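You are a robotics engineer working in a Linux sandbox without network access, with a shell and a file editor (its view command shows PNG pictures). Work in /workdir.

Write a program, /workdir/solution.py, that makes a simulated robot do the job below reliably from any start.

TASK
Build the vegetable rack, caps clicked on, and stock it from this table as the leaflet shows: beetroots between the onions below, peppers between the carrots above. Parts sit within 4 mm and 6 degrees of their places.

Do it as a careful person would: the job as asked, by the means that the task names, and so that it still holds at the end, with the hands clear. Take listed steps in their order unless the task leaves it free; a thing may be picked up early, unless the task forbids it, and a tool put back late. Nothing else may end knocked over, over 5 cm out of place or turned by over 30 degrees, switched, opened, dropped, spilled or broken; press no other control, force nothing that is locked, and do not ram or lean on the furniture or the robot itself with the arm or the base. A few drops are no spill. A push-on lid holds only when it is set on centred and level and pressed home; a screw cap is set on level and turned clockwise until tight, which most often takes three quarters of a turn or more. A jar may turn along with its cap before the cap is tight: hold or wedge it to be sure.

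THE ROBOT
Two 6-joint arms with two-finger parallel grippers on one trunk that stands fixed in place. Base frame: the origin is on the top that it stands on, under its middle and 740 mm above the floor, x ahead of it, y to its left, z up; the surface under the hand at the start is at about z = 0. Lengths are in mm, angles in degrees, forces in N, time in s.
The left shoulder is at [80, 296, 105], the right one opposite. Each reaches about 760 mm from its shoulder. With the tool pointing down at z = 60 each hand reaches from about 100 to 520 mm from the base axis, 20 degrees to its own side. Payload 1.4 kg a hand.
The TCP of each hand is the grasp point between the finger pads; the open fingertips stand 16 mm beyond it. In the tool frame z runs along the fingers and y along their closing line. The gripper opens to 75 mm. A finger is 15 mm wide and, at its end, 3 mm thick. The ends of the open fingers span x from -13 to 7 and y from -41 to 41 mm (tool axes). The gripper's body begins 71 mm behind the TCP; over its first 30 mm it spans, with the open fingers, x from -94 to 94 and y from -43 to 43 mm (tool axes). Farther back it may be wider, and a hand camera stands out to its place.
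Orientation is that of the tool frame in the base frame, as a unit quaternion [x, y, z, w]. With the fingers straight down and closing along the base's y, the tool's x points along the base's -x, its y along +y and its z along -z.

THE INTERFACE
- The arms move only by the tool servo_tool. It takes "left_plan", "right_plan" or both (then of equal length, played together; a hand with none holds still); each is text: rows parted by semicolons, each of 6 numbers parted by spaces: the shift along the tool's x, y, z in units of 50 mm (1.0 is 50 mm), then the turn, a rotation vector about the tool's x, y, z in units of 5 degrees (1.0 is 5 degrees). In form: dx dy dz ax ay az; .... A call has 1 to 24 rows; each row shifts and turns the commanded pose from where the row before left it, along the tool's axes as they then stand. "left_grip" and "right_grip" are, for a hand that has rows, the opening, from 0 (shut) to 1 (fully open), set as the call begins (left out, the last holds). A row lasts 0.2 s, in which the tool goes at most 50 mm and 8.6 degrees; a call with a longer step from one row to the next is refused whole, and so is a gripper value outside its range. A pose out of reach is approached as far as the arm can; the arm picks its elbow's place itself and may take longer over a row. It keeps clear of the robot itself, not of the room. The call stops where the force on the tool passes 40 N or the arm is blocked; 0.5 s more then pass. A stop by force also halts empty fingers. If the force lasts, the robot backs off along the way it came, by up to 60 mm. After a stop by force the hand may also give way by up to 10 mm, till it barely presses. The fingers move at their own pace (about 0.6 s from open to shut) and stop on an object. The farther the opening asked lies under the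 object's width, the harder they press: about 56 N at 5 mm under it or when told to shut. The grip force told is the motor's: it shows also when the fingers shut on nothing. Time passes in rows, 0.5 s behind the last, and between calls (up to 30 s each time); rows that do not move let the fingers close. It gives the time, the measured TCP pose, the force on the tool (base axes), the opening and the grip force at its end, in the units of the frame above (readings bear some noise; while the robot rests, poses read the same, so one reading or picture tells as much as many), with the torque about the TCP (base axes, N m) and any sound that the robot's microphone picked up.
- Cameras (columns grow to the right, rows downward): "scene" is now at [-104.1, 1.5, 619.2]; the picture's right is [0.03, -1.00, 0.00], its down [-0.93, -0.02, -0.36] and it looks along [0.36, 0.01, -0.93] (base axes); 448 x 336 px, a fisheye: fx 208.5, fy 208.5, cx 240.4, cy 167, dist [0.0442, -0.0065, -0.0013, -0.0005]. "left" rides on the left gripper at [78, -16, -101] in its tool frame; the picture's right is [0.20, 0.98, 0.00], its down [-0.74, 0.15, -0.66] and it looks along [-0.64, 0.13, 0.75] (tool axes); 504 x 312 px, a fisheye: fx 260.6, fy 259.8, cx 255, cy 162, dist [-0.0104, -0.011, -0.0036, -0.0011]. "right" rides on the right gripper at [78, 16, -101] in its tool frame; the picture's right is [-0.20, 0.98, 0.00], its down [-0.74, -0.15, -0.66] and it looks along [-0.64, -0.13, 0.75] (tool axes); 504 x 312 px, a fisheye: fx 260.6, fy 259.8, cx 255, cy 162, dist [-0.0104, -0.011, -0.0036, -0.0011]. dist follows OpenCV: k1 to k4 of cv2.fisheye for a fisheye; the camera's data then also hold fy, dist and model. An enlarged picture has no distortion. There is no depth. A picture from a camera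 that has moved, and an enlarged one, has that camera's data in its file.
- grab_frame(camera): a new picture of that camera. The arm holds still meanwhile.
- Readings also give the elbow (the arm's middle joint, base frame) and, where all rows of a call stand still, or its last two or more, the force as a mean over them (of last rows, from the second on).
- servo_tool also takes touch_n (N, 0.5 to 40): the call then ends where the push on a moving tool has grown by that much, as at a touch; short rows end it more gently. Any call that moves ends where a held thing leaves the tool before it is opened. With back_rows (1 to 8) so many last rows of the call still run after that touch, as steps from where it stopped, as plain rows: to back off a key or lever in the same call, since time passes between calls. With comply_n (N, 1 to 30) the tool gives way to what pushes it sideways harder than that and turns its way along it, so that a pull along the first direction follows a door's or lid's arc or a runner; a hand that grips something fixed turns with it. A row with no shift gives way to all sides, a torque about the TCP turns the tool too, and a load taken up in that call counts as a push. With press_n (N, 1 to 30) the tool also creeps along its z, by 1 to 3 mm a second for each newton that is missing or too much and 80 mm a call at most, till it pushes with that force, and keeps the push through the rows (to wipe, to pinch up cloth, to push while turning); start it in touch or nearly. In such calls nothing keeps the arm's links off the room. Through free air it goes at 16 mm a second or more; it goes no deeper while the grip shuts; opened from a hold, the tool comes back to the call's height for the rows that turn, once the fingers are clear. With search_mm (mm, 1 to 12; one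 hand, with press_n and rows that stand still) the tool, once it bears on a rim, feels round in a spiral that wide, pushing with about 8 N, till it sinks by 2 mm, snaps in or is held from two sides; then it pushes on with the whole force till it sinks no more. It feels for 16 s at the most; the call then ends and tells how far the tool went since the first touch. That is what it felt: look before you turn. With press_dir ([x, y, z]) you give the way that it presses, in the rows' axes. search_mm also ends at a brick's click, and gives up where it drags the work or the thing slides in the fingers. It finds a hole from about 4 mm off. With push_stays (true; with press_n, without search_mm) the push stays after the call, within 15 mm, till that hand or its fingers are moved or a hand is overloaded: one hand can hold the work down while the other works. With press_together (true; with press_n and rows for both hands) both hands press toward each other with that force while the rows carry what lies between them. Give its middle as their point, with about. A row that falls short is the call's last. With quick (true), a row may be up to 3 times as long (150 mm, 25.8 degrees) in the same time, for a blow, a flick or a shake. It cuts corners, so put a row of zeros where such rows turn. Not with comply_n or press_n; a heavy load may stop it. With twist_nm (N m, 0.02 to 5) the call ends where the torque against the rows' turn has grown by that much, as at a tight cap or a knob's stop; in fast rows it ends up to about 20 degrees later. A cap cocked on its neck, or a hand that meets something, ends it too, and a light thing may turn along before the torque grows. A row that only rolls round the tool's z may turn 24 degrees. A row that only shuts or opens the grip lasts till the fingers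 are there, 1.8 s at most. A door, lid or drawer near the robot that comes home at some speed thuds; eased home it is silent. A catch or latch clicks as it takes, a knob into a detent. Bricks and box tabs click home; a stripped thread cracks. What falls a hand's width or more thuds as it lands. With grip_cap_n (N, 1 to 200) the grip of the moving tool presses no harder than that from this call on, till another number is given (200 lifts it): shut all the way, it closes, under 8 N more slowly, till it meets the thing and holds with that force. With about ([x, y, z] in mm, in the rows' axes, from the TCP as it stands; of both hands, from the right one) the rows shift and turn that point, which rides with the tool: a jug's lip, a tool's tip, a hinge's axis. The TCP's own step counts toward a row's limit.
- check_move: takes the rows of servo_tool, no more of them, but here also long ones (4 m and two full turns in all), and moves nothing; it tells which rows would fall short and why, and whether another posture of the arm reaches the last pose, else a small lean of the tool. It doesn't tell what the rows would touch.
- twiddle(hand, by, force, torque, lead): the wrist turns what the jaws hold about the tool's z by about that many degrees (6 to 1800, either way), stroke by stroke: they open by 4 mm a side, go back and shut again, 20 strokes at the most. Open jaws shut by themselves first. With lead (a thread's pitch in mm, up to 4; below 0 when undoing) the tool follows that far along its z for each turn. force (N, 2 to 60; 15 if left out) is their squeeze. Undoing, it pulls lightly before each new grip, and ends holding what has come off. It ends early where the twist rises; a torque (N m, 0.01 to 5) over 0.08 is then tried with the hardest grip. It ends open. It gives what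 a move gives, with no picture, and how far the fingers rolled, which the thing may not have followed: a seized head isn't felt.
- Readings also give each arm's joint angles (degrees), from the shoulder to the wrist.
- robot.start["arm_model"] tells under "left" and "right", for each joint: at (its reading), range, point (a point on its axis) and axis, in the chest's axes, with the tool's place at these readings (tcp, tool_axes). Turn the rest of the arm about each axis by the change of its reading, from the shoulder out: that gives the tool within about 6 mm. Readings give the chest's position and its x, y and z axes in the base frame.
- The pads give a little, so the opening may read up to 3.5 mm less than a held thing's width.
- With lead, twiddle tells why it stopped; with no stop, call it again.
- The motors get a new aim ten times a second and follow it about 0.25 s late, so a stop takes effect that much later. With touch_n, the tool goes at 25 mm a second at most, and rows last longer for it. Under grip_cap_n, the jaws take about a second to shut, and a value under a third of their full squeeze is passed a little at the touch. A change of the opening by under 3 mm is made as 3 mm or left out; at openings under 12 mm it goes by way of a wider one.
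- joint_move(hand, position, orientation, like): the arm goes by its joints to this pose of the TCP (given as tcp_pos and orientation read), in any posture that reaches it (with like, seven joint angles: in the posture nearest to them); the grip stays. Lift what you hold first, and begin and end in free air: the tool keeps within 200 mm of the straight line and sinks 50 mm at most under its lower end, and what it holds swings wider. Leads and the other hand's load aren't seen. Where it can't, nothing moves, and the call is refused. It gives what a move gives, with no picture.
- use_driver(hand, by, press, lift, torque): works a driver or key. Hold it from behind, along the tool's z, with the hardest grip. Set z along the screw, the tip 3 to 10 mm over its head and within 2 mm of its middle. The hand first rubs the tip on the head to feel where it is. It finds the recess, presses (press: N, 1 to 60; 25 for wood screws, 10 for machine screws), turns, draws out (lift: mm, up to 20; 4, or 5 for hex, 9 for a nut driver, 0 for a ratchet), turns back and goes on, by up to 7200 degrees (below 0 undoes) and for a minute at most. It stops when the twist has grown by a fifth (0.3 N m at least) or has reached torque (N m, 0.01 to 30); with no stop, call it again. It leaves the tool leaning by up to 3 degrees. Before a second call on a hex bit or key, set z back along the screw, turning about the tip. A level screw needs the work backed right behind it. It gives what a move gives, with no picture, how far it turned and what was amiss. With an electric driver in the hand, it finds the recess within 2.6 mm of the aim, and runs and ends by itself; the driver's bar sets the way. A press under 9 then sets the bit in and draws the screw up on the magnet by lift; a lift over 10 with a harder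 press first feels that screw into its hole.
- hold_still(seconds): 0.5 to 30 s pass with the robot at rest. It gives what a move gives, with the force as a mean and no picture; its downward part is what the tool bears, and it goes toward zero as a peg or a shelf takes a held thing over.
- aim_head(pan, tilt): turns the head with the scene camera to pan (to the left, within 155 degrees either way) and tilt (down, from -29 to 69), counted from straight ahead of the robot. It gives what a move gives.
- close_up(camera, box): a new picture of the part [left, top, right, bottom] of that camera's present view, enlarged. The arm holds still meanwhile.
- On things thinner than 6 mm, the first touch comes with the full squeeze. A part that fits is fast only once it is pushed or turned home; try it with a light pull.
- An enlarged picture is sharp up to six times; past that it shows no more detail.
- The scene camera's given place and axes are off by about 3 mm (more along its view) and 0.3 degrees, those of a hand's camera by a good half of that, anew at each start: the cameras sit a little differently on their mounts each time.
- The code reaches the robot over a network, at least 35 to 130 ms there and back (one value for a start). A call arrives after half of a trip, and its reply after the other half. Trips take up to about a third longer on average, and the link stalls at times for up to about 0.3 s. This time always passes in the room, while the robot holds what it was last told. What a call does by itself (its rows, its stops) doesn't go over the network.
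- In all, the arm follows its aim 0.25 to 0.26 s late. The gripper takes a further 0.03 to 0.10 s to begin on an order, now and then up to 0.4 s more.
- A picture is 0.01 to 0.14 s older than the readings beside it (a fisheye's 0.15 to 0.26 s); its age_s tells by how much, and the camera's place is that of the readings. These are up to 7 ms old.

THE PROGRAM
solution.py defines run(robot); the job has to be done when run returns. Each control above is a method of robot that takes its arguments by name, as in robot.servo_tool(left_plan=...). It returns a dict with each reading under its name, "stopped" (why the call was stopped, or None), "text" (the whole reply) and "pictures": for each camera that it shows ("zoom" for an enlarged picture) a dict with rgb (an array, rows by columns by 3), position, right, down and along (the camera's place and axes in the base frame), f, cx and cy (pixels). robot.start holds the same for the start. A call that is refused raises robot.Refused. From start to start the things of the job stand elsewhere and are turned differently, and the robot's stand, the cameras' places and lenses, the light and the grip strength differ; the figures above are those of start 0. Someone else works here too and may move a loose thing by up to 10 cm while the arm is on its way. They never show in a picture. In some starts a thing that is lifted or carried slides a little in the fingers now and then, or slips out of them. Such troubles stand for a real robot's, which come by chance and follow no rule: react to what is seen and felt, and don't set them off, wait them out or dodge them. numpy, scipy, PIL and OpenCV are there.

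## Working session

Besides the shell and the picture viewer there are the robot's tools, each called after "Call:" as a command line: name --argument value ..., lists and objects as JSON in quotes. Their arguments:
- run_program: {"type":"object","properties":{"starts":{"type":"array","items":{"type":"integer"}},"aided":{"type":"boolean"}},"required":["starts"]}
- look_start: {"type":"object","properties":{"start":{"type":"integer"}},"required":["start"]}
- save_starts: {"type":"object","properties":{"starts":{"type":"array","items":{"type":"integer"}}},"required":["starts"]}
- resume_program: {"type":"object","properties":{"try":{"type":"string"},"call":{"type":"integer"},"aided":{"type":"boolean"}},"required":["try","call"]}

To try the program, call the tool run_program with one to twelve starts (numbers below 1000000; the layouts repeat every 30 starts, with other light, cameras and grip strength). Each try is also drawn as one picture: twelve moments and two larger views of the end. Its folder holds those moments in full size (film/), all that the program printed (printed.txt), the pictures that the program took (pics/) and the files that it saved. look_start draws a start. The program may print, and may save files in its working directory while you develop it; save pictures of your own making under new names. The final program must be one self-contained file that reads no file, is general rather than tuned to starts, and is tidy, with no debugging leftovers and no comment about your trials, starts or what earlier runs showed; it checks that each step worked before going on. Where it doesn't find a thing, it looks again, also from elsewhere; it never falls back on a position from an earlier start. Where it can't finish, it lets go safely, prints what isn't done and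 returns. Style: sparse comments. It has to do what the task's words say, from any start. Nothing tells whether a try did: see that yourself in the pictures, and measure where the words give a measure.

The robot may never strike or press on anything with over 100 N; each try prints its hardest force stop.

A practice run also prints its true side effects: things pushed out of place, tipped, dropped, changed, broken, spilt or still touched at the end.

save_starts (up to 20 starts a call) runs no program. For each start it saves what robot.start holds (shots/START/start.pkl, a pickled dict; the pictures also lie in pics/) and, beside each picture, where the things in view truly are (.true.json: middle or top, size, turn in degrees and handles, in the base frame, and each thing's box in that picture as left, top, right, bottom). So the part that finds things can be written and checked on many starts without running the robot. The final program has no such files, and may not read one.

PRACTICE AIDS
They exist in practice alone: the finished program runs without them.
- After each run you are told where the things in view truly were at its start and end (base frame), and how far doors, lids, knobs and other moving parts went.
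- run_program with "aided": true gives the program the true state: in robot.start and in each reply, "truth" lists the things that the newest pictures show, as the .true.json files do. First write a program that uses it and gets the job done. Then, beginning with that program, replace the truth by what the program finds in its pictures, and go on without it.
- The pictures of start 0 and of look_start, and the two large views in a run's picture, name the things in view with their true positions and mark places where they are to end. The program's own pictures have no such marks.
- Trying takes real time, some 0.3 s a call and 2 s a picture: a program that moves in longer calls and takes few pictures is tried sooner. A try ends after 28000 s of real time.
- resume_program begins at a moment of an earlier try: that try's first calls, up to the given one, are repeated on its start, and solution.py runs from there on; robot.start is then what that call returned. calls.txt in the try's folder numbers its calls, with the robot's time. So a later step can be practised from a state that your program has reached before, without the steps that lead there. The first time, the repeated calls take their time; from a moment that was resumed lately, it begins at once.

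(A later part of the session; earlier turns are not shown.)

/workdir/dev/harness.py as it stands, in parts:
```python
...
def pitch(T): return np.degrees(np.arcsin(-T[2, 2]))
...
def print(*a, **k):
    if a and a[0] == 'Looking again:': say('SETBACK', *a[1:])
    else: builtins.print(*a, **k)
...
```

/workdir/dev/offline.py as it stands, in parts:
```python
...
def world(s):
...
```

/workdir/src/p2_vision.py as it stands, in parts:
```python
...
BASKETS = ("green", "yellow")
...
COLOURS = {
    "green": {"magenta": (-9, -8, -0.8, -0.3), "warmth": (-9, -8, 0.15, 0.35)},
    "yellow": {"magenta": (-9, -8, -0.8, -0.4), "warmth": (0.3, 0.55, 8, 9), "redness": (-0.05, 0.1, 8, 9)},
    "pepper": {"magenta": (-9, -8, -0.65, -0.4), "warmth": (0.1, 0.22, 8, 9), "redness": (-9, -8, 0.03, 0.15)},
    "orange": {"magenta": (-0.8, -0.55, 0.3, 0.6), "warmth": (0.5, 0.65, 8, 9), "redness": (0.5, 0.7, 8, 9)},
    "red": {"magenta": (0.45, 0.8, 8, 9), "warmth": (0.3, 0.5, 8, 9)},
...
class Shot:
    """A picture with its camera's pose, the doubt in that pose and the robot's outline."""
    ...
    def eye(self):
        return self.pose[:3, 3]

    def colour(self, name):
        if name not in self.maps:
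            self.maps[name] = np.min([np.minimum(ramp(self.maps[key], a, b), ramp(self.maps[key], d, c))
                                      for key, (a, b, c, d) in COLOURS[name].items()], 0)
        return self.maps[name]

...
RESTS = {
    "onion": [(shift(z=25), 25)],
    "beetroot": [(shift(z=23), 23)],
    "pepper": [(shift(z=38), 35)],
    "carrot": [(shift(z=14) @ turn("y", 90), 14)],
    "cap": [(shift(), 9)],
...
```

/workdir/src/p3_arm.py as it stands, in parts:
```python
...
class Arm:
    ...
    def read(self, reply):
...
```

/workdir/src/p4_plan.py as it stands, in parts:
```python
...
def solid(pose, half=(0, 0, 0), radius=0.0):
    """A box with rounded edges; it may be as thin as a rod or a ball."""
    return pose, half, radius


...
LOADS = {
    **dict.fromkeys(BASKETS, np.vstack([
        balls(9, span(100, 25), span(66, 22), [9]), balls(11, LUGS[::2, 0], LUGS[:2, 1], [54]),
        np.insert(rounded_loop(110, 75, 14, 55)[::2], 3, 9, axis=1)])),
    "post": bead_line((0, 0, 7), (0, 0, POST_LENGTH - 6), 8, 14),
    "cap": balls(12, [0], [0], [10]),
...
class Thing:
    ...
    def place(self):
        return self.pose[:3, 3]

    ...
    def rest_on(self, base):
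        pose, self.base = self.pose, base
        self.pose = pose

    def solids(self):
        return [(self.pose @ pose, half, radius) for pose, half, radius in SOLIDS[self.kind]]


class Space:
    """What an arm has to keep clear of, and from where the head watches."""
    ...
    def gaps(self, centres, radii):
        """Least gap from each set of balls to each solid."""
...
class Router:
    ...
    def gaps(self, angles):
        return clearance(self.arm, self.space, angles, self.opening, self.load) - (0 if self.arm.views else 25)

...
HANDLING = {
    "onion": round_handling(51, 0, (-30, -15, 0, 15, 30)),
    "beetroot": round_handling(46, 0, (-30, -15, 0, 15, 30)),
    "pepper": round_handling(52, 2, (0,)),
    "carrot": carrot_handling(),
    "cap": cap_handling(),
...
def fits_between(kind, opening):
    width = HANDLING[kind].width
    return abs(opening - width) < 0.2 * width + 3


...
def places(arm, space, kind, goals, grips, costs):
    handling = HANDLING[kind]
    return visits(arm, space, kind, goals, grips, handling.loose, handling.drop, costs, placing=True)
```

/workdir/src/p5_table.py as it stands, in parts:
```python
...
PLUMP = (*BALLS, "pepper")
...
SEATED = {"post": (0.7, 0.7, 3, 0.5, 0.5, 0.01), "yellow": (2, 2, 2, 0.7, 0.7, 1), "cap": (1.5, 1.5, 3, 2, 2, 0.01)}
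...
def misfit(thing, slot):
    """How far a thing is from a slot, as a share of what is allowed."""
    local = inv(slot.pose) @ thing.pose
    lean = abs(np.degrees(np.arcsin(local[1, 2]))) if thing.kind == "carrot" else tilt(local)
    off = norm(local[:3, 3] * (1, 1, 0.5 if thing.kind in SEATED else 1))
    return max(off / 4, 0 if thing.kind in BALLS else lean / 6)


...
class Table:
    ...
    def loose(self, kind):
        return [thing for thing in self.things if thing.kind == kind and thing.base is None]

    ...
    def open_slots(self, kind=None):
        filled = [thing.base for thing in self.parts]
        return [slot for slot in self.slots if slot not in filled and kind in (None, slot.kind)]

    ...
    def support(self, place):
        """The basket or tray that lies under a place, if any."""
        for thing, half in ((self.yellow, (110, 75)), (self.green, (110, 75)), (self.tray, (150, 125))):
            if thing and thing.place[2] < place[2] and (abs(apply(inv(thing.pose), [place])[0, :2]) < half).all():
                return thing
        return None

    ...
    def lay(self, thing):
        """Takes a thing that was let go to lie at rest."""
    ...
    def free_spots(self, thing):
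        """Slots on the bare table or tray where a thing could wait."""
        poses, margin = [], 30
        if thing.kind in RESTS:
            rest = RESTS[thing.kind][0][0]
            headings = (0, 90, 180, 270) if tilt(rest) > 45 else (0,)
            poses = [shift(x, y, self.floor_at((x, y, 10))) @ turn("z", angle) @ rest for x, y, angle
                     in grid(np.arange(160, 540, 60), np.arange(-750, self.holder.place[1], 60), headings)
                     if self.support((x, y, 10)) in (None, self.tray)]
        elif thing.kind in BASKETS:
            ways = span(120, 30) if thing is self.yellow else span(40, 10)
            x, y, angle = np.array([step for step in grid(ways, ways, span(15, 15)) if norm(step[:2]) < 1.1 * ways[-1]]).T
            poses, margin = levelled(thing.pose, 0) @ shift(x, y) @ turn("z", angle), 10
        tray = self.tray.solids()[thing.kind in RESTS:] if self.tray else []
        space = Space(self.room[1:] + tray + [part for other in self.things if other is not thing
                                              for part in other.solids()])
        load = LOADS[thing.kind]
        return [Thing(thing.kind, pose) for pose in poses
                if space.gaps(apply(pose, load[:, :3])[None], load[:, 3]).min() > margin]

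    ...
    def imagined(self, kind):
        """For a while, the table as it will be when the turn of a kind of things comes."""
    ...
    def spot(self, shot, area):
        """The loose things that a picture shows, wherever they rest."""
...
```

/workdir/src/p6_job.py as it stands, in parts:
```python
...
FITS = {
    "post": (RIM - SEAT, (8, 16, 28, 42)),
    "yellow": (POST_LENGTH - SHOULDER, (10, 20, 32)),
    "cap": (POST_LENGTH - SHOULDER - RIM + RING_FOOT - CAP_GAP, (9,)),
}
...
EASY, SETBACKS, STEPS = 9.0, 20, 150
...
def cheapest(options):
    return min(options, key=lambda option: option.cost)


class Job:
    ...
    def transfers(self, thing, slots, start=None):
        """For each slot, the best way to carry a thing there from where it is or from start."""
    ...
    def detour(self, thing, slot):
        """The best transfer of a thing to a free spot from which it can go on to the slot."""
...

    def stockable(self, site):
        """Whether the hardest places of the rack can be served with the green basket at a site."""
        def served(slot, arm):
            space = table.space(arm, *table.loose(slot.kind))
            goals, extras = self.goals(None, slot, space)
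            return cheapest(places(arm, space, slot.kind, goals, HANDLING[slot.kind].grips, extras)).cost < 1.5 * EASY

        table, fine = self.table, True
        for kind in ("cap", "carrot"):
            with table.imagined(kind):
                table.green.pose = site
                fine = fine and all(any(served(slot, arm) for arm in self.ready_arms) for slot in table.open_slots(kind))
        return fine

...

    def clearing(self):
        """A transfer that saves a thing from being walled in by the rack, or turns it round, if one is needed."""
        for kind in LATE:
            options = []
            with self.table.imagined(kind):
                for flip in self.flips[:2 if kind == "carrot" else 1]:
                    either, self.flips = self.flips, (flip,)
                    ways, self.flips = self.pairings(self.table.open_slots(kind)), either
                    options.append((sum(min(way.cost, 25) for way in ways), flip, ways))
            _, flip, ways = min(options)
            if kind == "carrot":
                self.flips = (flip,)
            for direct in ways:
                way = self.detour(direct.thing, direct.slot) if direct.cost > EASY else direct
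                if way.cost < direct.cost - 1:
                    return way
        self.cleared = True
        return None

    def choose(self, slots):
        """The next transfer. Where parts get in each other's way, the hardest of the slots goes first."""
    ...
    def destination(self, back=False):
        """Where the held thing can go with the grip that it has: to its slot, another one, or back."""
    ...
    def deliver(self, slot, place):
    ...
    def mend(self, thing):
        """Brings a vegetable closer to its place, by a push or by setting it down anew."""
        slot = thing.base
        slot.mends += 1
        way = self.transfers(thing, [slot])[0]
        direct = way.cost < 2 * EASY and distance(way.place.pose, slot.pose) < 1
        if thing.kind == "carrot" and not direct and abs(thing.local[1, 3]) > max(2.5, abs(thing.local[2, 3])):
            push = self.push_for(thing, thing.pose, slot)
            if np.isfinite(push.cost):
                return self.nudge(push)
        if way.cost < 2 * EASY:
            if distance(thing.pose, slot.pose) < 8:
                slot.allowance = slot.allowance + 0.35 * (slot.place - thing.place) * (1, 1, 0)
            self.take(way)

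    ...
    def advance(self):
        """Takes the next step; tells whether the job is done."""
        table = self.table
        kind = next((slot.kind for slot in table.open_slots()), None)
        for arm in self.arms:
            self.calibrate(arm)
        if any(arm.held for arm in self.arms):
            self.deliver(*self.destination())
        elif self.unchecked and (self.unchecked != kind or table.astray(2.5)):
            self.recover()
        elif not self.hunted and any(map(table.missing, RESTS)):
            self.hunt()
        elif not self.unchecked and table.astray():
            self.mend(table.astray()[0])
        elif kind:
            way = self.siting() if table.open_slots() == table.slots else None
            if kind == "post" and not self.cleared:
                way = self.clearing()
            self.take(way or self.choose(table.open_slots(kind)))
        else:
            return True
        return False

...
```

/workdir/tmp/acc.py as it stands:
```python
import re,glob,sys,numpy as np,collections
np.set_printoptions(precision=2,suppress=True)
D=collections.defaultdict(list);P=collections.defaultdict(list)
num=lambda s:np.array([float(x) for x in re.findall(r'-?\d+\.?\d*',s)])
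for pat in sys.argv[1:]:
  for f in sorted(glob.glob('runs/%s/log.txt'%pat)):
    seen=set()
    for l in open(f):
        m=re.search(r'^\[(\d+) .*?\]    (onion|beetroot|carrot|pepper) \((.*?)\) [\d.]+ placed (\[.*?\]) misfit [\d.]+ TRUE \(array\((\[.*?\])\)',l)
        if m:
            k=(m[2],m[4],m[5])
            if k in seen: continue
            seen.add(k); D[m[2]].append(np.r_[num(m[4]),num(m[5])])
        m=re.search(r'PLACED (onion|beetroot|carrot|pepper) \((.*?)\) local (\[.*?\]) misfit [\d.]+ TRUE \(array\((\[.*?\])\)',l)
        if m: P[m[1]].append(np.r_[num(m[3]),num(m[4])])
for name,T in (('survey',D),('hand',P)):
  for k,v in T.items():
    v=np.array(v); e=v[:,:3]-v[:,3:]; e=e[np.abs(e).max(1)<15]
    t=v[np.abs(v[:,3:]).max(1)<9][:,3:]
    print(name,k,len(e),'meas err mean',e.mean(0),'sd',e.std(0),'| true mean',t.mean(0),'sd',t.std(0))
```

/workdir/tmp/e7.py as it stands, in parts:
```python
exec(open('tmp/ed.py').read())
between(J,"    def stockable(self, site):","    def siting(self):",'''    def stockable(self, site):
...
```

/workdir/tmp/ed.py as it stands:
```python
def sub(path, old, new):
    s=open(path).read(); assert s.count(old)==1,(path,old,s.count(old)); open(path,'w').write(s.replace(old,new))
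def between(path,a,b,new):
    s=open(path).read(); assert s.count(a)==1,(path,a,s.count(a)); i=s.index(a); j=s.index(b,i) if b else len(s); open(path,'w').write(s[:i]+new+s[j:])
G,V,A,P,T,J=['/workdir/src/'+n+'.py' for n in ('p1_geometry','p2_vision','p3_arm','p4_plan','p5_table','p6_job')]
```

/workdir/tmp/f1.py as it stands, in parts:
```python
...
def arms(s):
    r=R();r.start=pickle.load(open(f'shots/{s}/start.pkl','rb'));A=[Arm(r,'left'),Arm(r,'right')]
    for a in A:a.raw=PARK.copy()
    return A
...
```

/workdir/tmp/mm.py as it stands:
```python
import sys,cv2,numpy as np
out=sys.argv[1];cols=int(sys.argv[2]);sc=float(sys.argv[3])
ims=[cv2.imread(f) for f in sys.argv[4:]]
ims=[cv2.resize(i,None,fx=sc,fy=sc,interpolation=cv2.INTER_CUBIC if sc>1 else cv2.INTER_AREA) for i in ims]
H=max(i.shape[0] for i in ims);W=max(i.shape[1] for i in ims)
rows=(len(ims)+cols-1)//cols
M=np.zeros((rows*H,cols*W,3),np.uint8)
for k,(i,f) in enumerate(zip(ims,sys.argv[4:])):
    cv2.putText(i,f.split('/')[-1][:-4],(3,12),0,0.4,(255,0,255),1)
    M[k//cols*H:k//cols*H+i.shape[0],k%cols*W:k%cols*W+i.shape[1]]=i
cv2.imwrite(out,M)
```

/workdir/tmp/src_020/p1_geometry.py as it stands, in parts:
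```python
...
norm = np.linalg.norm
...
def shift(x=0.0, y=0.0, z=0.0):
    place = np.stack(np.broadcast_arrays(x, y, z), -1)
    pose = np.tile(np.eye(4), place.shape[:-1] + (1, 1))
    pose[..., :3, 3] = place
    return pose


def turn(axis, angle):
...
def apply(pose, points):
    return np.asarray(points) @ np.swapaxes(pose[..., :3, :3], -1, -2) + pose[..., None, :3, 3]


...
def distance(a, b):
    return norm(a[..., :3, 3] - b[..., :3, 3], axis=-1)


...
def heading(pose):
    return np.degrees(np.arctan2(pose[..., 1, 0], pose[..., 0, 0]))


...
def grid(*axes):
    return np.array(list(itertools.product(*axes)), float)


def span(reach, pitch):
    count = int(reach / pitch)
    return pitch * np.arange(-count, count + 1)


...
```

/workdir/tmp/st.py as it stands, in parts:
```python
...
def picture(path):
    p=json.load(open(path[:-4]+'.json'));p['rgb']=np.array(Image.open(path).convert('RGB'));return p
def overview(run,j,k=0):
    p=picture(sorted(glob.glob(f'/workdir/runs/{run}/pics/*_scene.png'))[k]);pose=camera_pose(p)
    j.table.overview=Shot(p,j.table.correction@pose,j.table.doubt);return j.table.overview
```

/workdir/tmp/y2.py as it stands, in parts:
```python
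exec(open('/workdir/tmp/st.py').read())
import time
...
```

```bash
cd /workdir; grep -h "MEND\|NUDGE\|PLACED carrot\|PLACED pepper\|  carrot.*placed\|TAKE.*carrot\|fit carrot cam448" runs/026_start146/log.txt | awk -F'[][ ]' '$2>=780' | cut -c1-190
```

```text
[784 1229s]    fit carrot cam448 m0.67 (226.0 -266.5 144.0 h109.4 t89.8) moved [ 0.9  1.  -0.   0.1 -0.   0.2] sd [0.6 0.6 0.4 0.2 0.3 0.2]
[789 1229s]    carrot (226.0 -266.5 144.0 h109.4 t89.8) 0.90 placed [  0.  -27.9  -2.8] misfit 7.00 TRUE (array([  0. , -26. ,  -1.6]), -91.0, 9)
[789 1229s] MEND carrot [  0.  -27.9  -2.8] misfit 7.00 0 TRUE (array([  0. , -26. ,  -1.6]), -91.0, 9)
[789 1229s] NUDGE [  0.  -27.9  -2.8] right cost 1.2 pitch 73
[803 1265s] TAKE right carrot (459.2 -269.6 14.0 h88.6 t90.0) -> (298.1 -262.2 144.0 h13.8 t90.0) slot cost 1.7 5.0 pitch 73 73 [  4  17 111  36  91  92] [  9 -22 118  68  91  94]
[817 1288s]    fit carrot cam448 m0.70 (294.5 -263.2 186.7 h136.5 t89.3) moved [-0.4 -0.3 -0.6 -0.1  0.  -0. ] sd [0.6 0.6 0.7 0.4 0.6 0.2]
[829 1307s] PLACED carrot (299.1 -266.3 143.9 h89.0 t89.7) local [ 0.3 -1.2 -4. ] misfit 1.05 TRUE (array([ 0. , -1. , -0.9]), -89.0, 9)
[835 1316s]    fit carrot cam448 m0.95 (198.9 -265.2 144.2 h126.9 t89.9) moved [ 1.1 -0.8  0.  -0.  -0.   0.6] sd [0.8 0.7 0.4 0.3 0.3 0.3]
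[836 1316s]    fit carrot cam448 m0.58 (300.9 -264.2 143.7 h111.4 t89.6) moved [ 1.7  2.3 -0.  -0.  -0.  -0.6] sd [0.6 0.6 0.4 0.2 0.3 0.2]
[841 1316s]    carrot (198.9 -265.2 144.2 h126.9 t89.9) 0.90 placed [-0.2 -1.  -0.8] misfit 0.33 TRUE (array([ 0. ,  0. , -1.1]), -88.0, 9)
[841 1316s]    carrot (300.9 -264.2 143.7 h111.4 t89.6) 0.72 placed [ 0.3 -3.  -1.8] misfit 0.87 TRUE (array([ 0. , -1. , -0.9]), -89.0, 9)
[841 1316s] MEND carrot [ 0.3 -3.  -1.8] misfit 0.87 0 TRUE (array([ 0. , -1. , -0.9]), -89.0, 9)
[841 1316s] MEND carrot [ 0.3 -3.  -1.8] misfit 0.87 1 TRUE (array([ 0. , -1. , -0.9]), -89.0, 9)
[841 1316s] MEND carrot [ 0.3 -3.  -1.8] misfit 0.87 2 TRUE (array([ 0. , -1. , -0.9]), -89.0, 9)
[841 1316s] MEND carrot [ 0.3 -3.  -1.8] misfit 0.87 3 TRUE (array([ 0. , -1. , -0.9]), -89.0, 9)
[841 1316s] MEND carrot [ 0.3 -3.  -1.8] misfit 0.87 4 TRUE (array([ 0. , -1. , -0.9]), -89.0, 9)
[841 1316s] MEND carrot [ 0.3 -3.  -1.8] misfit 0.87 5 TRUE (array([ 0. , -1. , -0.9]), -89.0, 9)
[875 1381s] PLACED pepper (247.4 -218.8 168.0 h-0.0 t0.0) local [ 0.7 -0.4 -0. ] misfit 0.21 TRUE (array([-1. , -0.8,  0. ]), 86.0, 3)
[908 1434s] PLACED pepper (251.3 -306.3 167.9 h-0.0 t0.1) local [ 1.1 -2.  -0. ] misfit 0.56 TRUE (array([-0. , -2.2,  0. ]), 65.0, 3)
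[914 1442s]    fit carrot cam448 m0.95 (200.8 -267.2 144.3 h120.2 t89.7) moved [ 1.  -2.  -0.1  0.2 -0.  -0.3] sd [0.7 0.6 0.4 0.3 0.3 0.3]
[915 1442s]    fit carrot cam448 m0.68 (301.3 -256.2 143.7 h129.6 t89.7) moved [-0.4  7.7 -0.  -0.1 -0.   2.7] sd [0.7 1.  0.4 0.3 0.3 0.4]
[920 1442s]    carrot (200.8 -267.2 144.3 h120.2 t89.7) 0.90 placed [-0.1 -2.  -2.8] misfit 0.87 TRUE (array([ 0. ,  0. , -1.1]), -88.0, 9)
[920 1442s]    carrot (301.3 -256.2 143.7 h129.6 t89.7) 0.72 placed [ 0.3 -2.7  5.9] misfit 1.63 TRUE (array([ 0. , -1. ,  0.1]), -89.0, 9)
[920 1442s] MEND carrot [-0.1 -2.  -2.8] misfit 0.87 4 TRUE (array([ 0. ,  0. , -1.1]), -88.0, 9)
[920 1442s] MEND carrot [-0.1 -2.  -2.8] misfit 0.87 5 TRUE (array([ 0. ,  0. , -1.1]), -88.0, 9)
[920 1442s] MEND carrot [ 0.3 -2.7  5.9] misfit 1.63 6 TRUE (array([ 0. , -1. ,  0.1]), -89.0, 9)
```

```bash
cd /workdir/runs/026_start146; ls f83[4-6]* f91[3-5]* f784*; python3 ../../tmp/mm.py ../../tmp/m.png 2 0.9 f835_carrot.jpg f836_carrot.jpg f914_carrot.jpg f915_carrot.jpg
```

```text
f784_carrot.jpg
f834_yellow.jpg
f835_carrot.jpg
f836_carrot.jpg
f913_yellow.jpg
f914_carrot.jpg
f915_carrot.jpg
```

View /workdir/tmp/m.png

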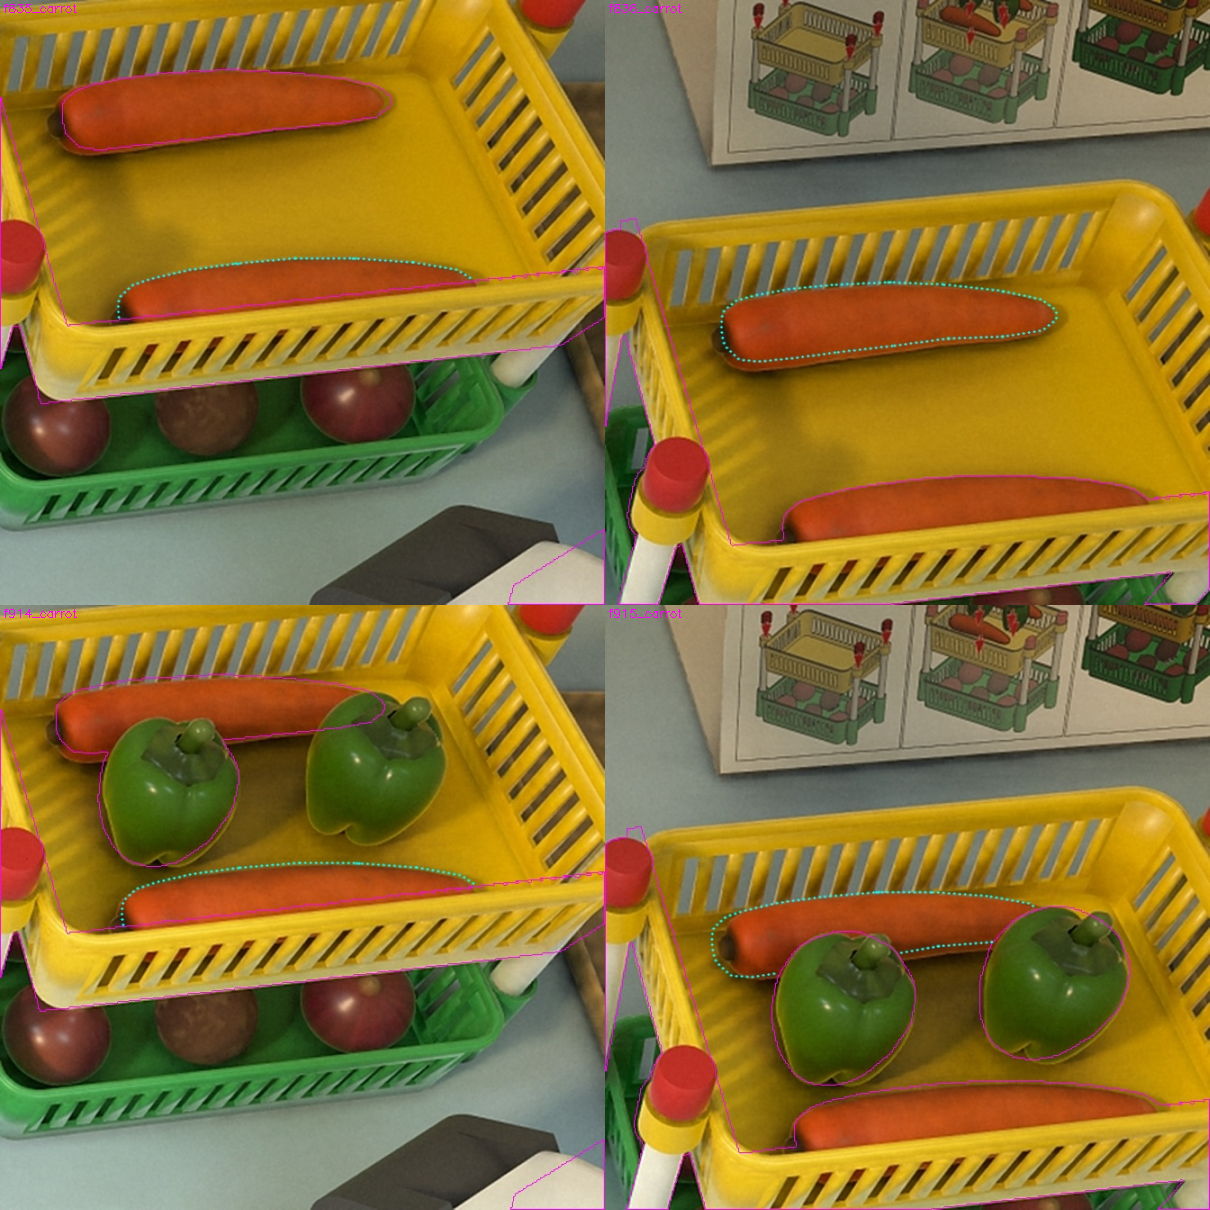

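```bash
cd /workdir; python3 tmp/acc.py '025_*' | grep carrot;  python3 tmp/acc.py '026_*' | grep carrot; ls runs/026_start146/pics | sed -n '1,3p;$p'; ls runs/026_start146/pics | wc -l; grep -n "836\|915" runs/026_start146/calls.txt | head
```

```text
survey carrot 63 meas err mean [ 0.35 -0.5  -0.14] sd [0.56 0.66 1.22] | true mean [-0.18  0.71  0.07] sd [0.39 1.42 1.44]
hand carrot 20 meas err mean [ 0.16 -0.4   0.4 ] sd [0.45 0.83 2.36] | true mean [-0.17  0.47  0.  ] sd [0.37 1.64 0.94]
survey carrot 94 meas err mean [ 0.34 -0.56 -0.04] sd [0.53 0.67 0.9 ] | true mean [-0.21 -0.34  0.03] sd [0.41 1.28 1.29]
hand carrot 33 meas err mean [ 0.33 -0.42  0.51] sd [0.49 0.78 2.11] | true mean [-0.3  -0.23  0.01] sd [0.46 0.99 1.3 ]
000_left.json
000_left.png
000_right.json
976_zoom.png
638
576:576 915.8 s servo_tool
836:836 1317.6 s close_up
915:915 1443.0 s close_up
```

```bash
cd /workdir; ls runs/026_start146/pics/*.png | tail -42 | xargs -n1 basename | tr '\n' ' '; tail -5 runs/026_start146/calls.txt
```

```text
842_zoom.png 843_zoom.png 846_zoom.png 847_right.png 860_right.png 868_zoom.png 869_right.png 870_right.png 871_zoom.png 884_right.png 887_scene.png 888_zoom.png 889_zoom.png 890_zoom.png 891_zoom.png 892_zoom.png 893_zoom.png 894_zoom.png 895_zoom.png 896_zoom.png 900_right.png 915_zoom.png 916_right.png 917_right.png 918_zoom.png 930_right.png 935_right.png 950_zoom.png 951_right.png 952_right.png 953_zoom.png 964_right.png 967_scene.png 968_zoom.png 969_zoom.png 970_zoom.png 971_zoom.png 972_zoom.png 973_zoom.png 974_zoom.png 975_zoom.png 976_zoom.png 916 1443.3 s close_up
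917 1443.6 s close_up
918 1444.0 s close_up
919 1445.1 s close_up
920 1446.0 s close_up
```

```bash
cd /workdir; cat > tmp/a.py <<'E'
exec(open('tmp/st.py').read())
p=picture('runs/026_start146/pics/891_zoom.png');s=Shot(p,np.eye(4),None)
print(s.size)
x=int((800-605)/0.9/1.5)
for y in range(int(275/1.35),int(380/1.35),1):
    if y<216 or y>252: print(y,p['rgb'][y,x],*['%.2f'%s.maps[k][y,x] for k in('redness','magenta','warmth')],'%.2f'%s.colour('orange')[y,x])
im=p['rgb'][190:290,60:360];m=(s.colour('orange')[190:290,60:360,None]*255).astype(np.uint8).repeat(3,2)
Image.fromarray(np.vstack([im,m])).resize((1200,800),Image.BICUBIC).save('tmp/m.png')
E
python3 tmp/a.py
```

```text
[448 448]
203 [161 138  88] 0.16 -0.32 0.32 0.00
204 [162 137  83] 0.17 -0.36 0.35 0.00
205 [150 123  67] 0.19 -0.41 0.40 0.00
206 [132 104  44] 0.21 -0.51 0.47 0.00
207 [121  92  29] 0.23 -0.62 0.54 0.00
208 [114  84  22] 0.26 -0.70 0.61 0.00
209 [109  76  15] 0.29 -0.79 0.68 0.00
210 [106  74  12] 0.30 -0.91 0.75 0.00
211 [104  72  10] 0.32 -1.04 0.84 0.00
212 [102  71   8] 0.33 -1.13 0.90 0.00
213 [105  72  12] 0.35 -1.03 0.87 0.00
214 [111  72  16] 0.41 -0.79 0.81 0.00
215 [128  75  24] 0.51 -0.50 0.76 0.05
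253 [165  59  14] 0.96 -0.23 1.08 1.00
254 [162  57  12] 0.98 -0.30 1.12 1.00
255 [159  55   9] 0.99 -0.38 1.18 1.00
256 [156  55  10] 0.98 -0.39 1.18 1.00
257 [152  53   8] 0.98 -0.42 1.19 1.00
258 [150  52   7] 0.99 -0.47 1.23 1.00
259 [148  50   7] 1.01 -0.49 1.25 1.00
260 [145  49   6] 1.01 -0.52 1.27 1.00
261 [147  50   7] 1.00 -0.55 1.27 1.00
262 [144  51   4] 0.98 -0.70 1.33 0.40
263 [141  50   3] 0.97 -0.75 1.35 0.19
264 [142  51   6] 0.97 -0.66 1.30 0.57
265 [142  50   6] 0.97 -0.65 1.30 0.60
266 [141  49   3] 0.97 -0.74 1.34 0.23
267 [139  50   3] 0.94 -0.83 1.36 0.00
268 [135  50   2] 0.90 -0.84 1.32 0.00
269 [137  56   9] 0.80 -0.60 1.10 0.80
270 [138  71  24] 0.66 -0.52 0.92 0.79
271 [94 49  1] 0.58 -0.96 1.06 0.00
272 [68 39  0] 0.49 -1.51 1.24 0.00
273 [74 50  0] 0.37 -1.80 1.27 0.00
274 [82 59  1] 0.32 -1.87 1.26 0.00
275 [89 64  0] 0.32 -2.00 1.32 0.00
276 [92 64  0] 0.33 -2.09 1.38 0.00
277 [95 65  0] 0.34 -2.12 1.41 0.00
278 [99 68  0] 0.34 -2.19 1.44 0.00
279 [108  76   0] 0.33 -2.27 1.46 0.00
280 [115  82   0] 0.32 -2.31 1.48 0.00
```

View /workdir/tmp/m.png

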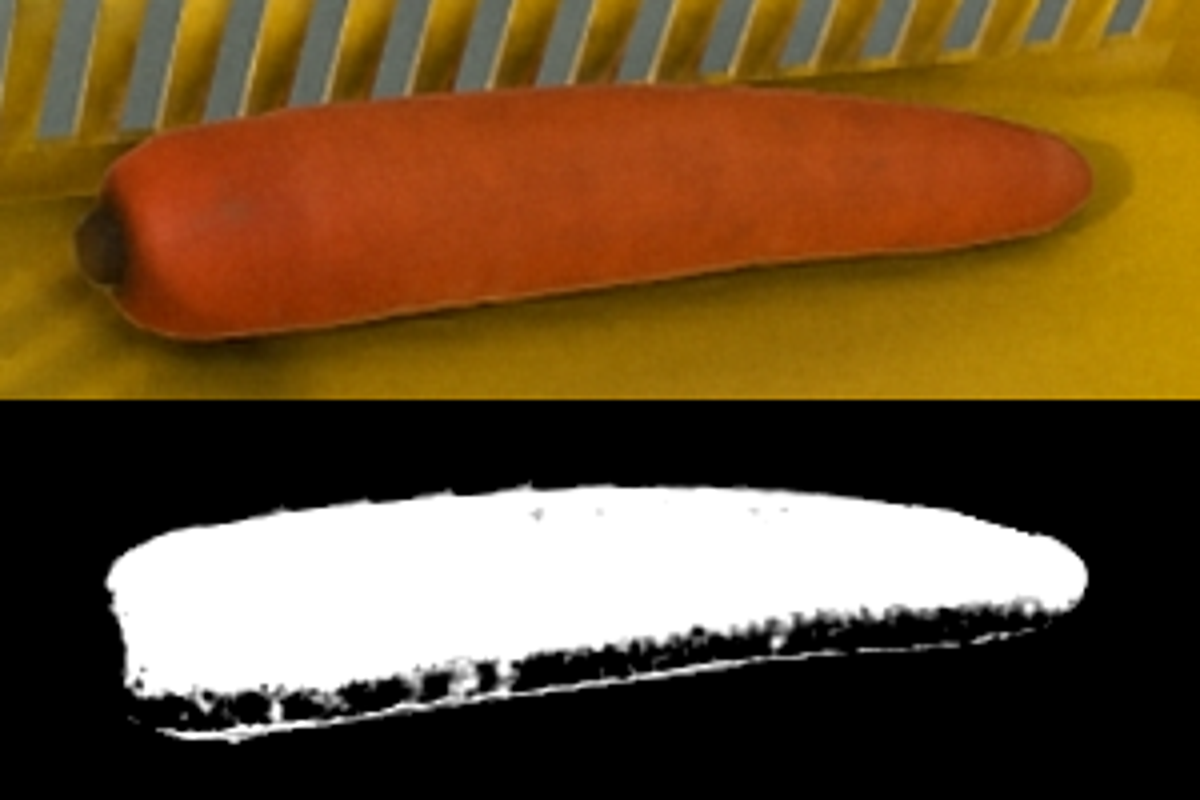

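```bash
cd /workdir; cat > tmp/a.py <<'E'
exec(open('tmp/st.py').read())
COLOURS['o2']={"magenta": (-1.7, -1.3, 0.3, 0.6), "warmth": (0.5, 0.65, 8, 9), "redness": (0.5, 0.7, 8, 9)}
rows=[]
for d in sorted(glob.glob('runs/02[456]_*')):
    sc=sorted(glob.glob(d+'/pics/*_scene.png'),key=lambda f:int(f.split('/')[-1].split('_')[0]))
    if len(sc)<7: continue
    n=int(sc[-1].split('/')[-1].split('_')[0])
    f=d+'/pics/%03d_zoom.png'%(n+2)
    try:p=picture(f)
    except Exception: continue
    s=Shot(p,np.eye(4),None);m=s.maps
    w=(m['warmth']>.6)&(m['magenta']<.3);r=m['redness'][w]
    if not (r>.65).any(): continue
    print(d[5:],'yellow %.2f %.2f'%tuple(np.percentile(r[r<.6],[50,99])),'carrot %.2f %.2f'%tuple(np.percentile(r[r>.6],[5,50])),'minmag %.2f'%np.percentile(m['magenta'][w][r>.75],1),'gain %.2f'%(s.colour('o2').sum()/s.colour('orange').sum()),end=' | ' if len(rows)%2==0 else '\n')
    g=lambda k:(s.colour(k)[...,None]*255).astype(np.uint8).repeat(3,2)
    rows.append((s.colour('o2').sum()/s.colour('orange').sum(),np.vstack([cv2.resize(x,(300,300),interpolation=cv2.INTER_AREA) for x in (p['rgb'],g('orange'),g('o2'))])))
rows.sort(key=lambda r:-r[0])
Image.fromarray(np.hstack([r[1] for r in rows[:4]])).save('tmp/m.png')
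E
python3 tmp/a.py
```

```text
024_start63 yellow 0.28 0.54 carrot 0.65 0.81 minmag -0.89 gain 1.08 | 024_start64 yellow 0.30 0.56 carrot 0.63 0.81 minmag -1.02 gain 1.21
024_start67 yellow 0.28 0.54 carrot 0.65 0.82 minmag -0.85 gain 1.07 | 024_start68 yellow 0.27 0.55 carrot 0.65 0.85 minmag -0.81 gain 1.05
024_start70 yellow 0.27 0.55 carrot 0.64 0.81 minmag -0.97 gain 1.08 | 024_start71 yellow 0.28 0.54 carrot 0.66 0.81 minmag -0.90 gain 1.06
024_start72 yellow 0.29 0.55 carrot 0.64 0.83 minmag -0.93 gain 1.11 | 024_start75 yellow 0.30 0.55 carrot 0.66 0.89 minmag -0.91 gain 1.07
024_start81 yellow 0.32 0.55 carrot 0.65 0.88 minmag -1.04 gain 1.09 | 024_start86 yellow 0.28 0.55 carrot 0.65 0.85 minmag -0.86 gain 1.07
025_start103 yellow 0.29 0.55 carrot 0.64 0.85 minmag -0.77 gain 1.06 | 025_start104 yellow 0.26 0.54 carrot 0.65 0.84 minmag -0.86 gain 1.06
025_start106 yellow 0.29 0.55 carrot 0.64 0.83 minmag -0.81 gain 1.07 | 025_start107 yellow 0.28 0.52 carrot 0.69 0.82 minmag -0.83 gain 1.06
025_start109 yellow 0.25 0.54 carrot 0.65 0.79 minmag -0.95 gain 1.09 | 025_start110 yellow 0.27 0.54 carrot 0.65 0.80 minmag -0.91 gain 1.08
025_start112 yellow 0.26 0.54 carrot 0.65 0.79 minmag -1.02 gain 1.09 | 025_start113 yellow 0.28 0.53 carrot 0.70 0.84 minmag -0.74 gain 1.04
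025_start91 yellow 0.25 0.42 carrot 0.71 0.82 minmag -0.21 gain 1.00 | 025_start95 yellow 0.26 0.54 carrot 0.66 0.82 minmag -0.78 gain 1.05
025_start96 yellow 0.29 0.55 carrot 0.65 0.83 minmag -0.81 gain 1.08 | 026_start117 yellow 0.21 0.54 carrot 0.64 0.76 minmag -0.83 gain 1.06
026_start118 yellow 0.29 0.54 carrot 0.66 0.83 minmag -0.77 gain 1.05 | 026_start119 yellow 0.28 0.54 carrot 0.65 0.82 minmag -0.92 gain 1.12
026_start121 yellow 0.29 0.55 carrot 0.66 0.83 minmag -0.88 gain 1.08 | 026_start122 yellow 0.32 0.55 carrot 0.65 0.88 minmag -0.93 gain 1.08
026_start126 yellow 0.25 0.54 carrot 0.65 0.79 minmag -0.97 gain 1.08 | 026_start128 yellow 0.25 0.55 carrot 0.64 0.83 minmag -0.84 gain 1.05
026_start130 yellow 0.29 0.55 carrot 0.64 0.82 minmag -1.01 gain 1.14 | 026_start136 yellow 0.21 0.55 carrot 0.64 0.75 minmag -0.88 gain 1.05
026_start143 yellow 0.26 0.53 carrot 0.69 0.81 minmag -0.62 gain 1.02 | 026_start144 yellow 0.23 0.42 carrot 0.70 0.77 minmag -0.23 gain 1.00
026_start146 yellow 0.25 0.55 carrot 0.66 0.83 minmag -0.94 gain 1.09 | 
```

View /workdir/tmp/m.png

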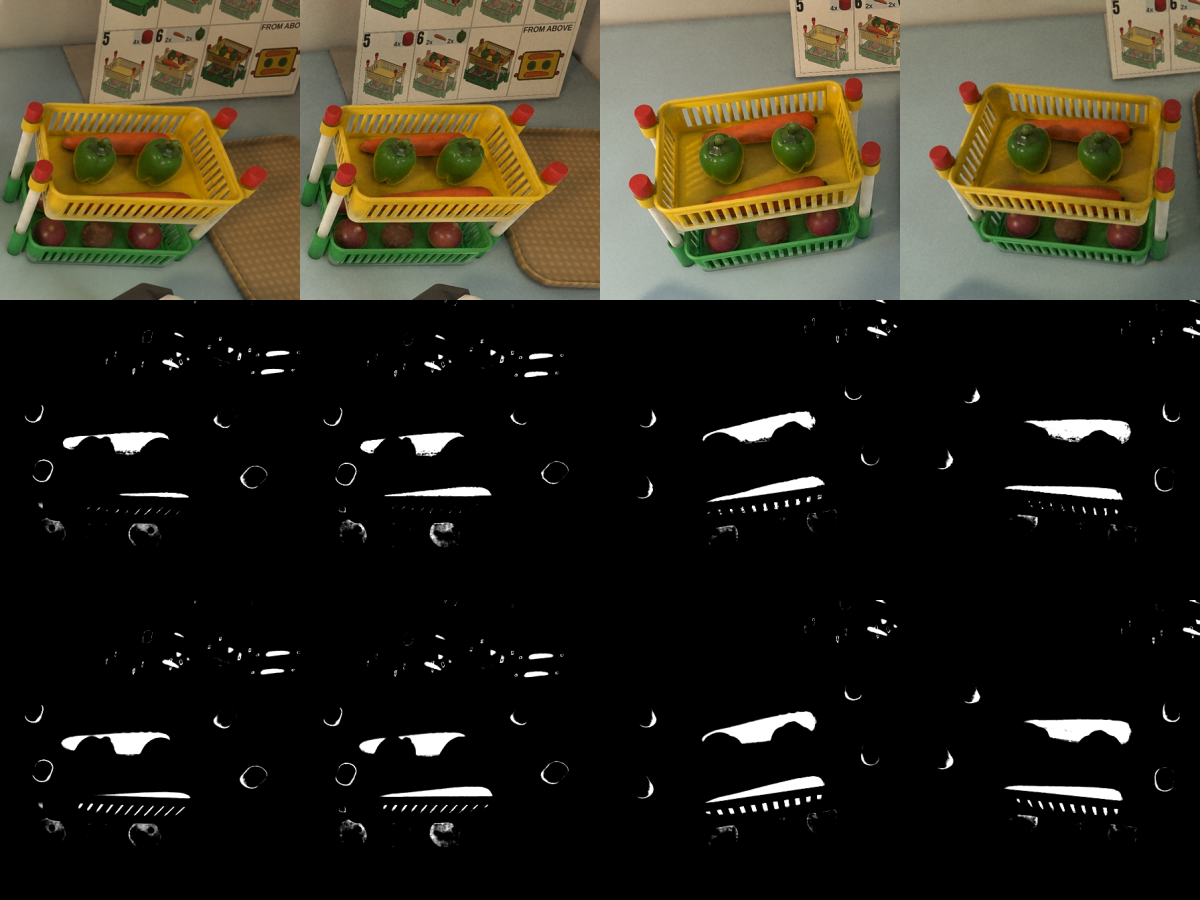

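```bash
cd /workdir; grep -h -A12 "TAKE.* yellow" runs/02[456]*/log.txt | grep "fingers 0" | awk '{print $6}' | sort | uniq -c | tr '\n' ' '; cat > tmp/e8.py <<'E'
exec(open('tmp/ed.py').read())
sub(V,'"orange": {"magenta": (-0.8, -0.55, 0.3, 0.6)','"orange": {"magenta": (-1.7, -1.3, 0.3, 0.6)')
sub(P,"    return abs(opening - width) < 0.2 * width + 3","    return max(0.8 * width - 3, 1.2) < opening < 1.2 * width + 3")
sub(T,'''            ways = span(120, 30) if thing is self.yellow else span(40, 10)
            x, y, angle = np.array([step for step in grid(ways, ways, span(15, 15)) if norm(step[:2]) < 1.1 * ways[-1]]).T
''','''            x, y, angle = grid(span(105, 15), span(105, 15), span(15, 15)).T
''')
sub(T,'''    off = norm(local[:3, 3] * (1, 1, 0.5 if thing.kind in SEATED else 1))
''','''    off = norm(local[:3, 3] * (1, 1, 0.5 if thing.kind in SEATED else 1))
    off += 0.4 * (thing.kind == "onion")  # An onion leans, so its outline tells its middle less well.
''')
between(J,"    def stockable(self, site):","    def clearing(self):",'''    def servable(self, slot):
        """Whether an arm can put a thing into a slot; a post has to come straight from the holder."""
        things = self.table.loose(slot.kind)
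        if slot.kind == "post":
            return any(self.transfers(thing, [slot])[0].cost < 1.5 * EASY for thing in things)
        for arm in self.ready_arms:
            space = self.table.space(arm, *things)
            goals, extras = self.goals(None, slot, space)
            if cheapest(places(arm, space, slot.kind, goals, HANDLING[slot.kind].grips, extras)).cost < 1.5 * EASY:
                return True
        return False

    def buildable(self, site):
        """Whether the hardest places of the rack can be served with the green basket at a site."""
        for kind in ("cap", "carrot", "post", "yellow"):
            with self.table.imagined(kind):
                self.table.green.pose = site
                fine = all(map(self.servable, self.table.open_slots(kind)))
            if not fine:
                return False
        return True

    def siting(self):
        """A short transfer of the green basket, if it is still empty and stands too close to an arm."""
        green = self.table.green
        if self.table.open_slots() != self.table.slots or self.buildable(green.pose):
            return None
        spots = self.table.free_spots(green)
        spots.sort(key=lambda spot: -min(distance(spot.pose, arm.foot) for arm in self.arms))
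        for reach in (46, 110):
            near = [spot for spot in spots if distance(spot.pose, green.pose) < reach]
            for way in self.transfers(green, near[:60:reach // 35]):
                if way.cost < 2 * EASY and self.buildable(way.slot.pose):
                    return way
        return None

''')
sub(J,'''            way = self.siting() if table.open_slots() == table.slots else None
            if kind == "post" and not self.cleared:
                way = self.clearing()
''','''            way = self.clearing() if kind == "post" and not self.cleared else self.siting()
''')
sub(J,'''            self.deliver(*self.destination())
''','''            self.deliver(*self.destination(back=bool(self.plan.slot.base and self.siting())))
''')
sub(J,'''            if distance(thing.pose, slot.pose) < 8:''','''            if thing.kind in PLUMP and distance(thing.pose, slot.pose) < 8:''')
E
python3 tmp/e8.py
cat > dev/offline2.py <<'E'
import sys
argv=sys.argv[1:];sys.argv=sys.argv[:1]
exec(open('/workdir/dev/offline.py').read().split("if __name__")[0])
def disturb(j,rng,kind):
    T=j.table;c=[t for t in T.things if t.kind==kind];t=c[rng.integers(len(c))];p=t.pose
    others=Space([s for o in T.things if o is not t for s in o.solids()]+(T.tray.solids() if kind in BASKETS else T.tray.solids()[1:])+T.room[1:5]+[solid(a.foot,(35,100,20),5) for a in j.arms])
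    for _ in range(300):
        a=rng.uniform(0,7);r=rng.uniform(45,100);q=shift(r*np.cos(a),r*np.sin(a))@p
        q=shift(*q[:3,3])@turn('z',rng.uniform(-15,15))@shift(*-q[:3,3])@q
        L=LOADS[kind];pts=apply(q,L[:,:3])
        if others.gaps(pts[None],L[:,3]).min()>8 and pts[:,0].min()>70 and T.support(q[:3,3]+(0,0,10)) in (None,T.tray,t):
            t.pose=q
            if kind in RESTS:T.lay(t)
            return '%s %s->%s'%(kind,p[:2,3].round(),q[:2,3].round())
def plan(j):
    T=j.table;out=[];last=None;worst=0
    for _ in range(40):
        if not T.open_slots():break
        slots=T.open_slots(T.open_slots()[0].kind)
        try: w=(j.clearing() if slots[0].kind=='post' and not j.cleared else j.siting()) or j.choose(slots)
        except Setback as e:
            out.append('!!'+str(e));t=(T.loose(slots[0].kind) or [None])[0]
            if t is None:break
            t.base,t.local=slots[0],np.eye(4);continue
        k=w.thing.kind
        w.thing.base=None;w.thing.pose=w.place.pose;w.thing.rest_on(w.slot if w.slot.base else None)
        if k in FITS and w.slot.base: w.thing.local=np.eye(4)
        if k=='carrot' and w.slot.base: w.thing.local[:3,3]=0
        if not w.slot.base: out.append('*'+k[:3]+(str(w.slot.place[:2].round()) if k in BASKETS else ''))
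        elif w.cost>13: out.append('%s%.0f'%(k[:3],w.cost))
    else: out.append('!!LOOP')
    return out
if __name__=='__main__':
  kinds=argv[0].split(',')
  for seed in range(int(argv[1]),int(argv[2])):
    rng=np.random.default_rng(seed);j=world(seed%30);d=disturb(j,rng,kinds[rng.integers(len(kinds))])
    if not d: continue
    t0=time.time();out=plan(j);print(seed,d,'%.0fs'%(time.time()-t0),*out,flush=True)
E
(OMP_NUM_THREADS=1 nohup python3 dev/offline2.py green 0 60 > tmp/o1.txt 2>&1 &) ; (OMP_NUM_THREADS=1 nohup python3 dev/offline2.py yellow,yellow,carrot,carrot,cap,pepper,onion 100 160 > tmp/o2.txt 2>&1 &); sleep 560; cat tmp/o1.txt tmp/o2.txt
```

```text
      2 2.7       2 2.8      18 2.9       8 3.0       3 3.1 0 green [290. -85.]->[ 199. -109.] 71s *car
1 green [232.  51.]->[180.  49.] 50s *car !!a pepper is not to be found
2 green [ 251. -343.]->[ 200. -321.] 84s *gre[ 245. -323.] *car car18
3 green [271. -47.]->[241. -87.] 91s *car
4 green [ 272. -332.]->[ 204. -356.] 137s *cap *cap *cap !!no way to move a carrot !!no way to move a carrot
5 green [237.  38.]->[217.  82.] 42s *car
6 green [259.  55.]->[207.  18.] 52s *car
100 pepper [ 296. -580.]->[ 342. -620.] 70s *cap *car
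101 carrot [458.  63.]->[524.  13.] 48s *car
102 carrot [411.  47.]->[359. -27.] 52s *car
103 carrot [ 410. -255.]->[ 403. -338.] 63s *cap *car
104 cap [ 451. -363.]->[ 459. -420.] 65s *car
105 yellow [321.  -9.]->[361.  22.] 55s *car car15
106 carrot [471. -58.]->[521. -44.] 54s *car
107 yellow [359. 203.]->[312. 189.] 47s *car
108 yellow [334. 355.]->[403. 353.] 46s *car
109 carrot [483.  43.]->[455.  -5.] 47s *car
```

```bash
cd /workdir; pgrep -af offline2; cat tmp/o1.txt tmp/o2.txt; grep -n "def siting" -A14 src/p6_job.py
```

```text
0 green [290. -85.]->[ 199. -109.] 71s *car
1 green [232.  51.]->[180.  49.] 50s *car !!a pepper is not to be found
2 green [ 251. -343.]->[ 200. -321.] 84s *gre[ 245. -323.] *car car18
3 green [271. -47.]->[241. -87.] 91s *car
4 green [ 272. -332.]->[ 204. -356.] 137s *cap *cap *cap !!no way to move a carrot !!no way to move a carrot
5 green [237.  38.]->[217.  82.] 42s *car
6 green [259.  55.]->[207.  18.] 52s *car
7 green [166. -10.]->[194.  43.] 43s *car
8 green [ 270. -269.]->[ 205. -264.] 95s *gre[ 250. -267.] *car *cap
9 green [233. -21.]->[162. -15.] 41s *car
10 green [ 273. -337.]->[ 217. -366.] 61s *cap !!no way to move a carrot
11 green [232.  60.]->[209.  -1.] 48s *car
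12 green [259.  45.]->[258.  -6.] 49s *car
13 green [ 274. -273.]->[ 256. -314.] 71s *car *pep *car
14 green [ 253. -250.]->[ 237. -334.] 46s *car car14
15 green [ 255. -271.]->[ 275. -332.] 44s *pep car13
16 green [257. -62.]->[201. -40.] 57s *car
17 green [231. -46.]->[183. -16.] 55s *car
100 pepper [ 296. -580.]->[ 342. -620.] 70s *cap *car
101 carrot [458.  63.]->[524.  13.] 48s *car
102 carrot [411.  47.]->[359. -27.] 52s *car
103 carrot [ 410. -255.]->[ 403. -338.] 63s *cap *car
104 cap [ 451. -363.]->[ 459. -420.] 65s *car
105 yellow [321.  -9.]->[361.  22.] 55s *car car15
106 carrot [471. -58.]->[521. -44.] 54s *car
107 yellow [359. 203.]->[312. 189.] 47s *car
108 yellow [334. 355.]->[403. 353.] 46s *car
109 carrot [483.  43.]->[455.  -5.] 47s *car
110 cap [ 447. -102.]->[437.  -9.] 62s *cap *car
111 carrot [ 400. -269.]->[ 431. -309.] 58s *car
112 yellow [289. 211.]->[372. 179.] 66s *cap *car
113 carrot [406. -57.]->[445.  24.] 67s *car
114 yellow [292. 351.]->[336. 328.] 45s *car
115 cap [428. -67.]->[479. -67.] 61s *car
116 yellow [207.  27.]->[304.  13.] 55s *car *car
117 yellow [350. 236.]->[299. 257.] 51s *car
118 carrot [469. -32.]->[527. -15.] 42s *car
119 carrot [481.  29.]->[517. -53.] 67s *car
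120 carrot [479. -50.]->[533. -27.] 63s *cap *car
226:    def siting(self):
227-        """A short transfer of the green basket, if it is still empty and stands too close to an arm."""
228-        green = self.table.green
229-        if self.table.open_slots() != self.table.slots or self.buildable(green.pose):
230-            return None
231-        spots = self.table.free_spots(green)
232-        spots.sort(key=lambda spot: -min(distance(spot.pose, arm.foot) for arm in self.arms))
233-        for reach in (46, 110):
234-            near = [spot for spot in spots if distance(spot.pose, green.pose) < reach]
235-            for way in self.transfers(green, near[:60:reach // 35]):
236-                if way.cost < 2 * EASY and self.buildable(way.slot.pose):
237-                    return way
238-        return None
239-
240-    def clearing(self):
```

```bash
cd /workdir; cat > tmp/a.py <<'E'
import sys;sys.argv=sys.argv[:1];__name__='x'
exec(open('dev/offline2.py').read())
for seed in (10,4):
    rng=np.random.default_rng(seed);j=world(seed%30);rng.integers(1);print(disturb(j,rng,'green'),heading(j.table.green.pose));T=j.table
    with T.imagined('carrot'):
        for slot in T.open_slots('carrot'):
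            for flip in (0,180):
                j.flips=(flip,)
                arm=j.arms[1];sp=T.space(arm,*T.loose('carrot'));g,e=j.goals(None,slot,sp)
                v=places(arm,sp,'carrot',g,HANDLING['carrot'].grips,e);c=np.array([x.cost for x in v]);b=v[c.argmin()]
                print(slot.place,flip,'extras',e,'n',np.isfinite(c).sum(),'best %.1f pitch %.0f'%(c.min(),pitch(b.tool)),'direct',[round(j.transfers(t,[slot])[0].cost,1) for t in T.loose('carrot')],'detour',round(j.detour(T.loose('carrot')[0],slot).cost,1))
E
OMP_NUM_THREADS=1 python3 tmp/a.py
```

```text
green [ 273. -337.]->[ 217. -366.] -102.52699448505962
[ 168.6 -355.3  144.7] 0 extras [0.  7.  7.4 7.8 8.3] n 3 best 11.1 pitch 62 direct [np.float64(14.3), inf] detour 17.7
[ 168.6 -355.3  144.7] 180 extras [ 0. inf inf inf inf] n 0 best inf pitch 43 direct [inf, inf] detour inf
[ 266.3 -377.   144.7] 0 extras [ 0. inf inf inf inf] n 29 best 1.9 pitch 73 direct [np.float64(4.0), inf] detour 5.9
[ 266.3 -377.   144.7] 180 extras [ 0. inf inf inf inf] n 18 best 3.4 pitch 71 direct [inf, inf] detour 7.5
green [ 272. -332.]->[ 204. -356.] -97.99321431953763
[ 154.6 -349.3  144.7] 0 extras [0.  7.2 7.5 7.9 8.4] n 3 best 11.3 pitch 62 direct [inf, inf] detour inf
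[ 154.6 -349.3  144.7] 180 extras [ 0. inf inf inf inf] n 0 best inf pitch 43 direct [inf, inf] detour inf
[ 253.6 -363.3  144.7] 0 extras [ 0. inf inf inf inf] n 22 best 2.1 pitch 71 direct [inf, inf] detour inf
[ 253.6 -363.3  144.7] 180 extras [ 0. inf inf inf inf] n 12 best 4.0 pitch 71 direct [inf, inf] detour inf
```

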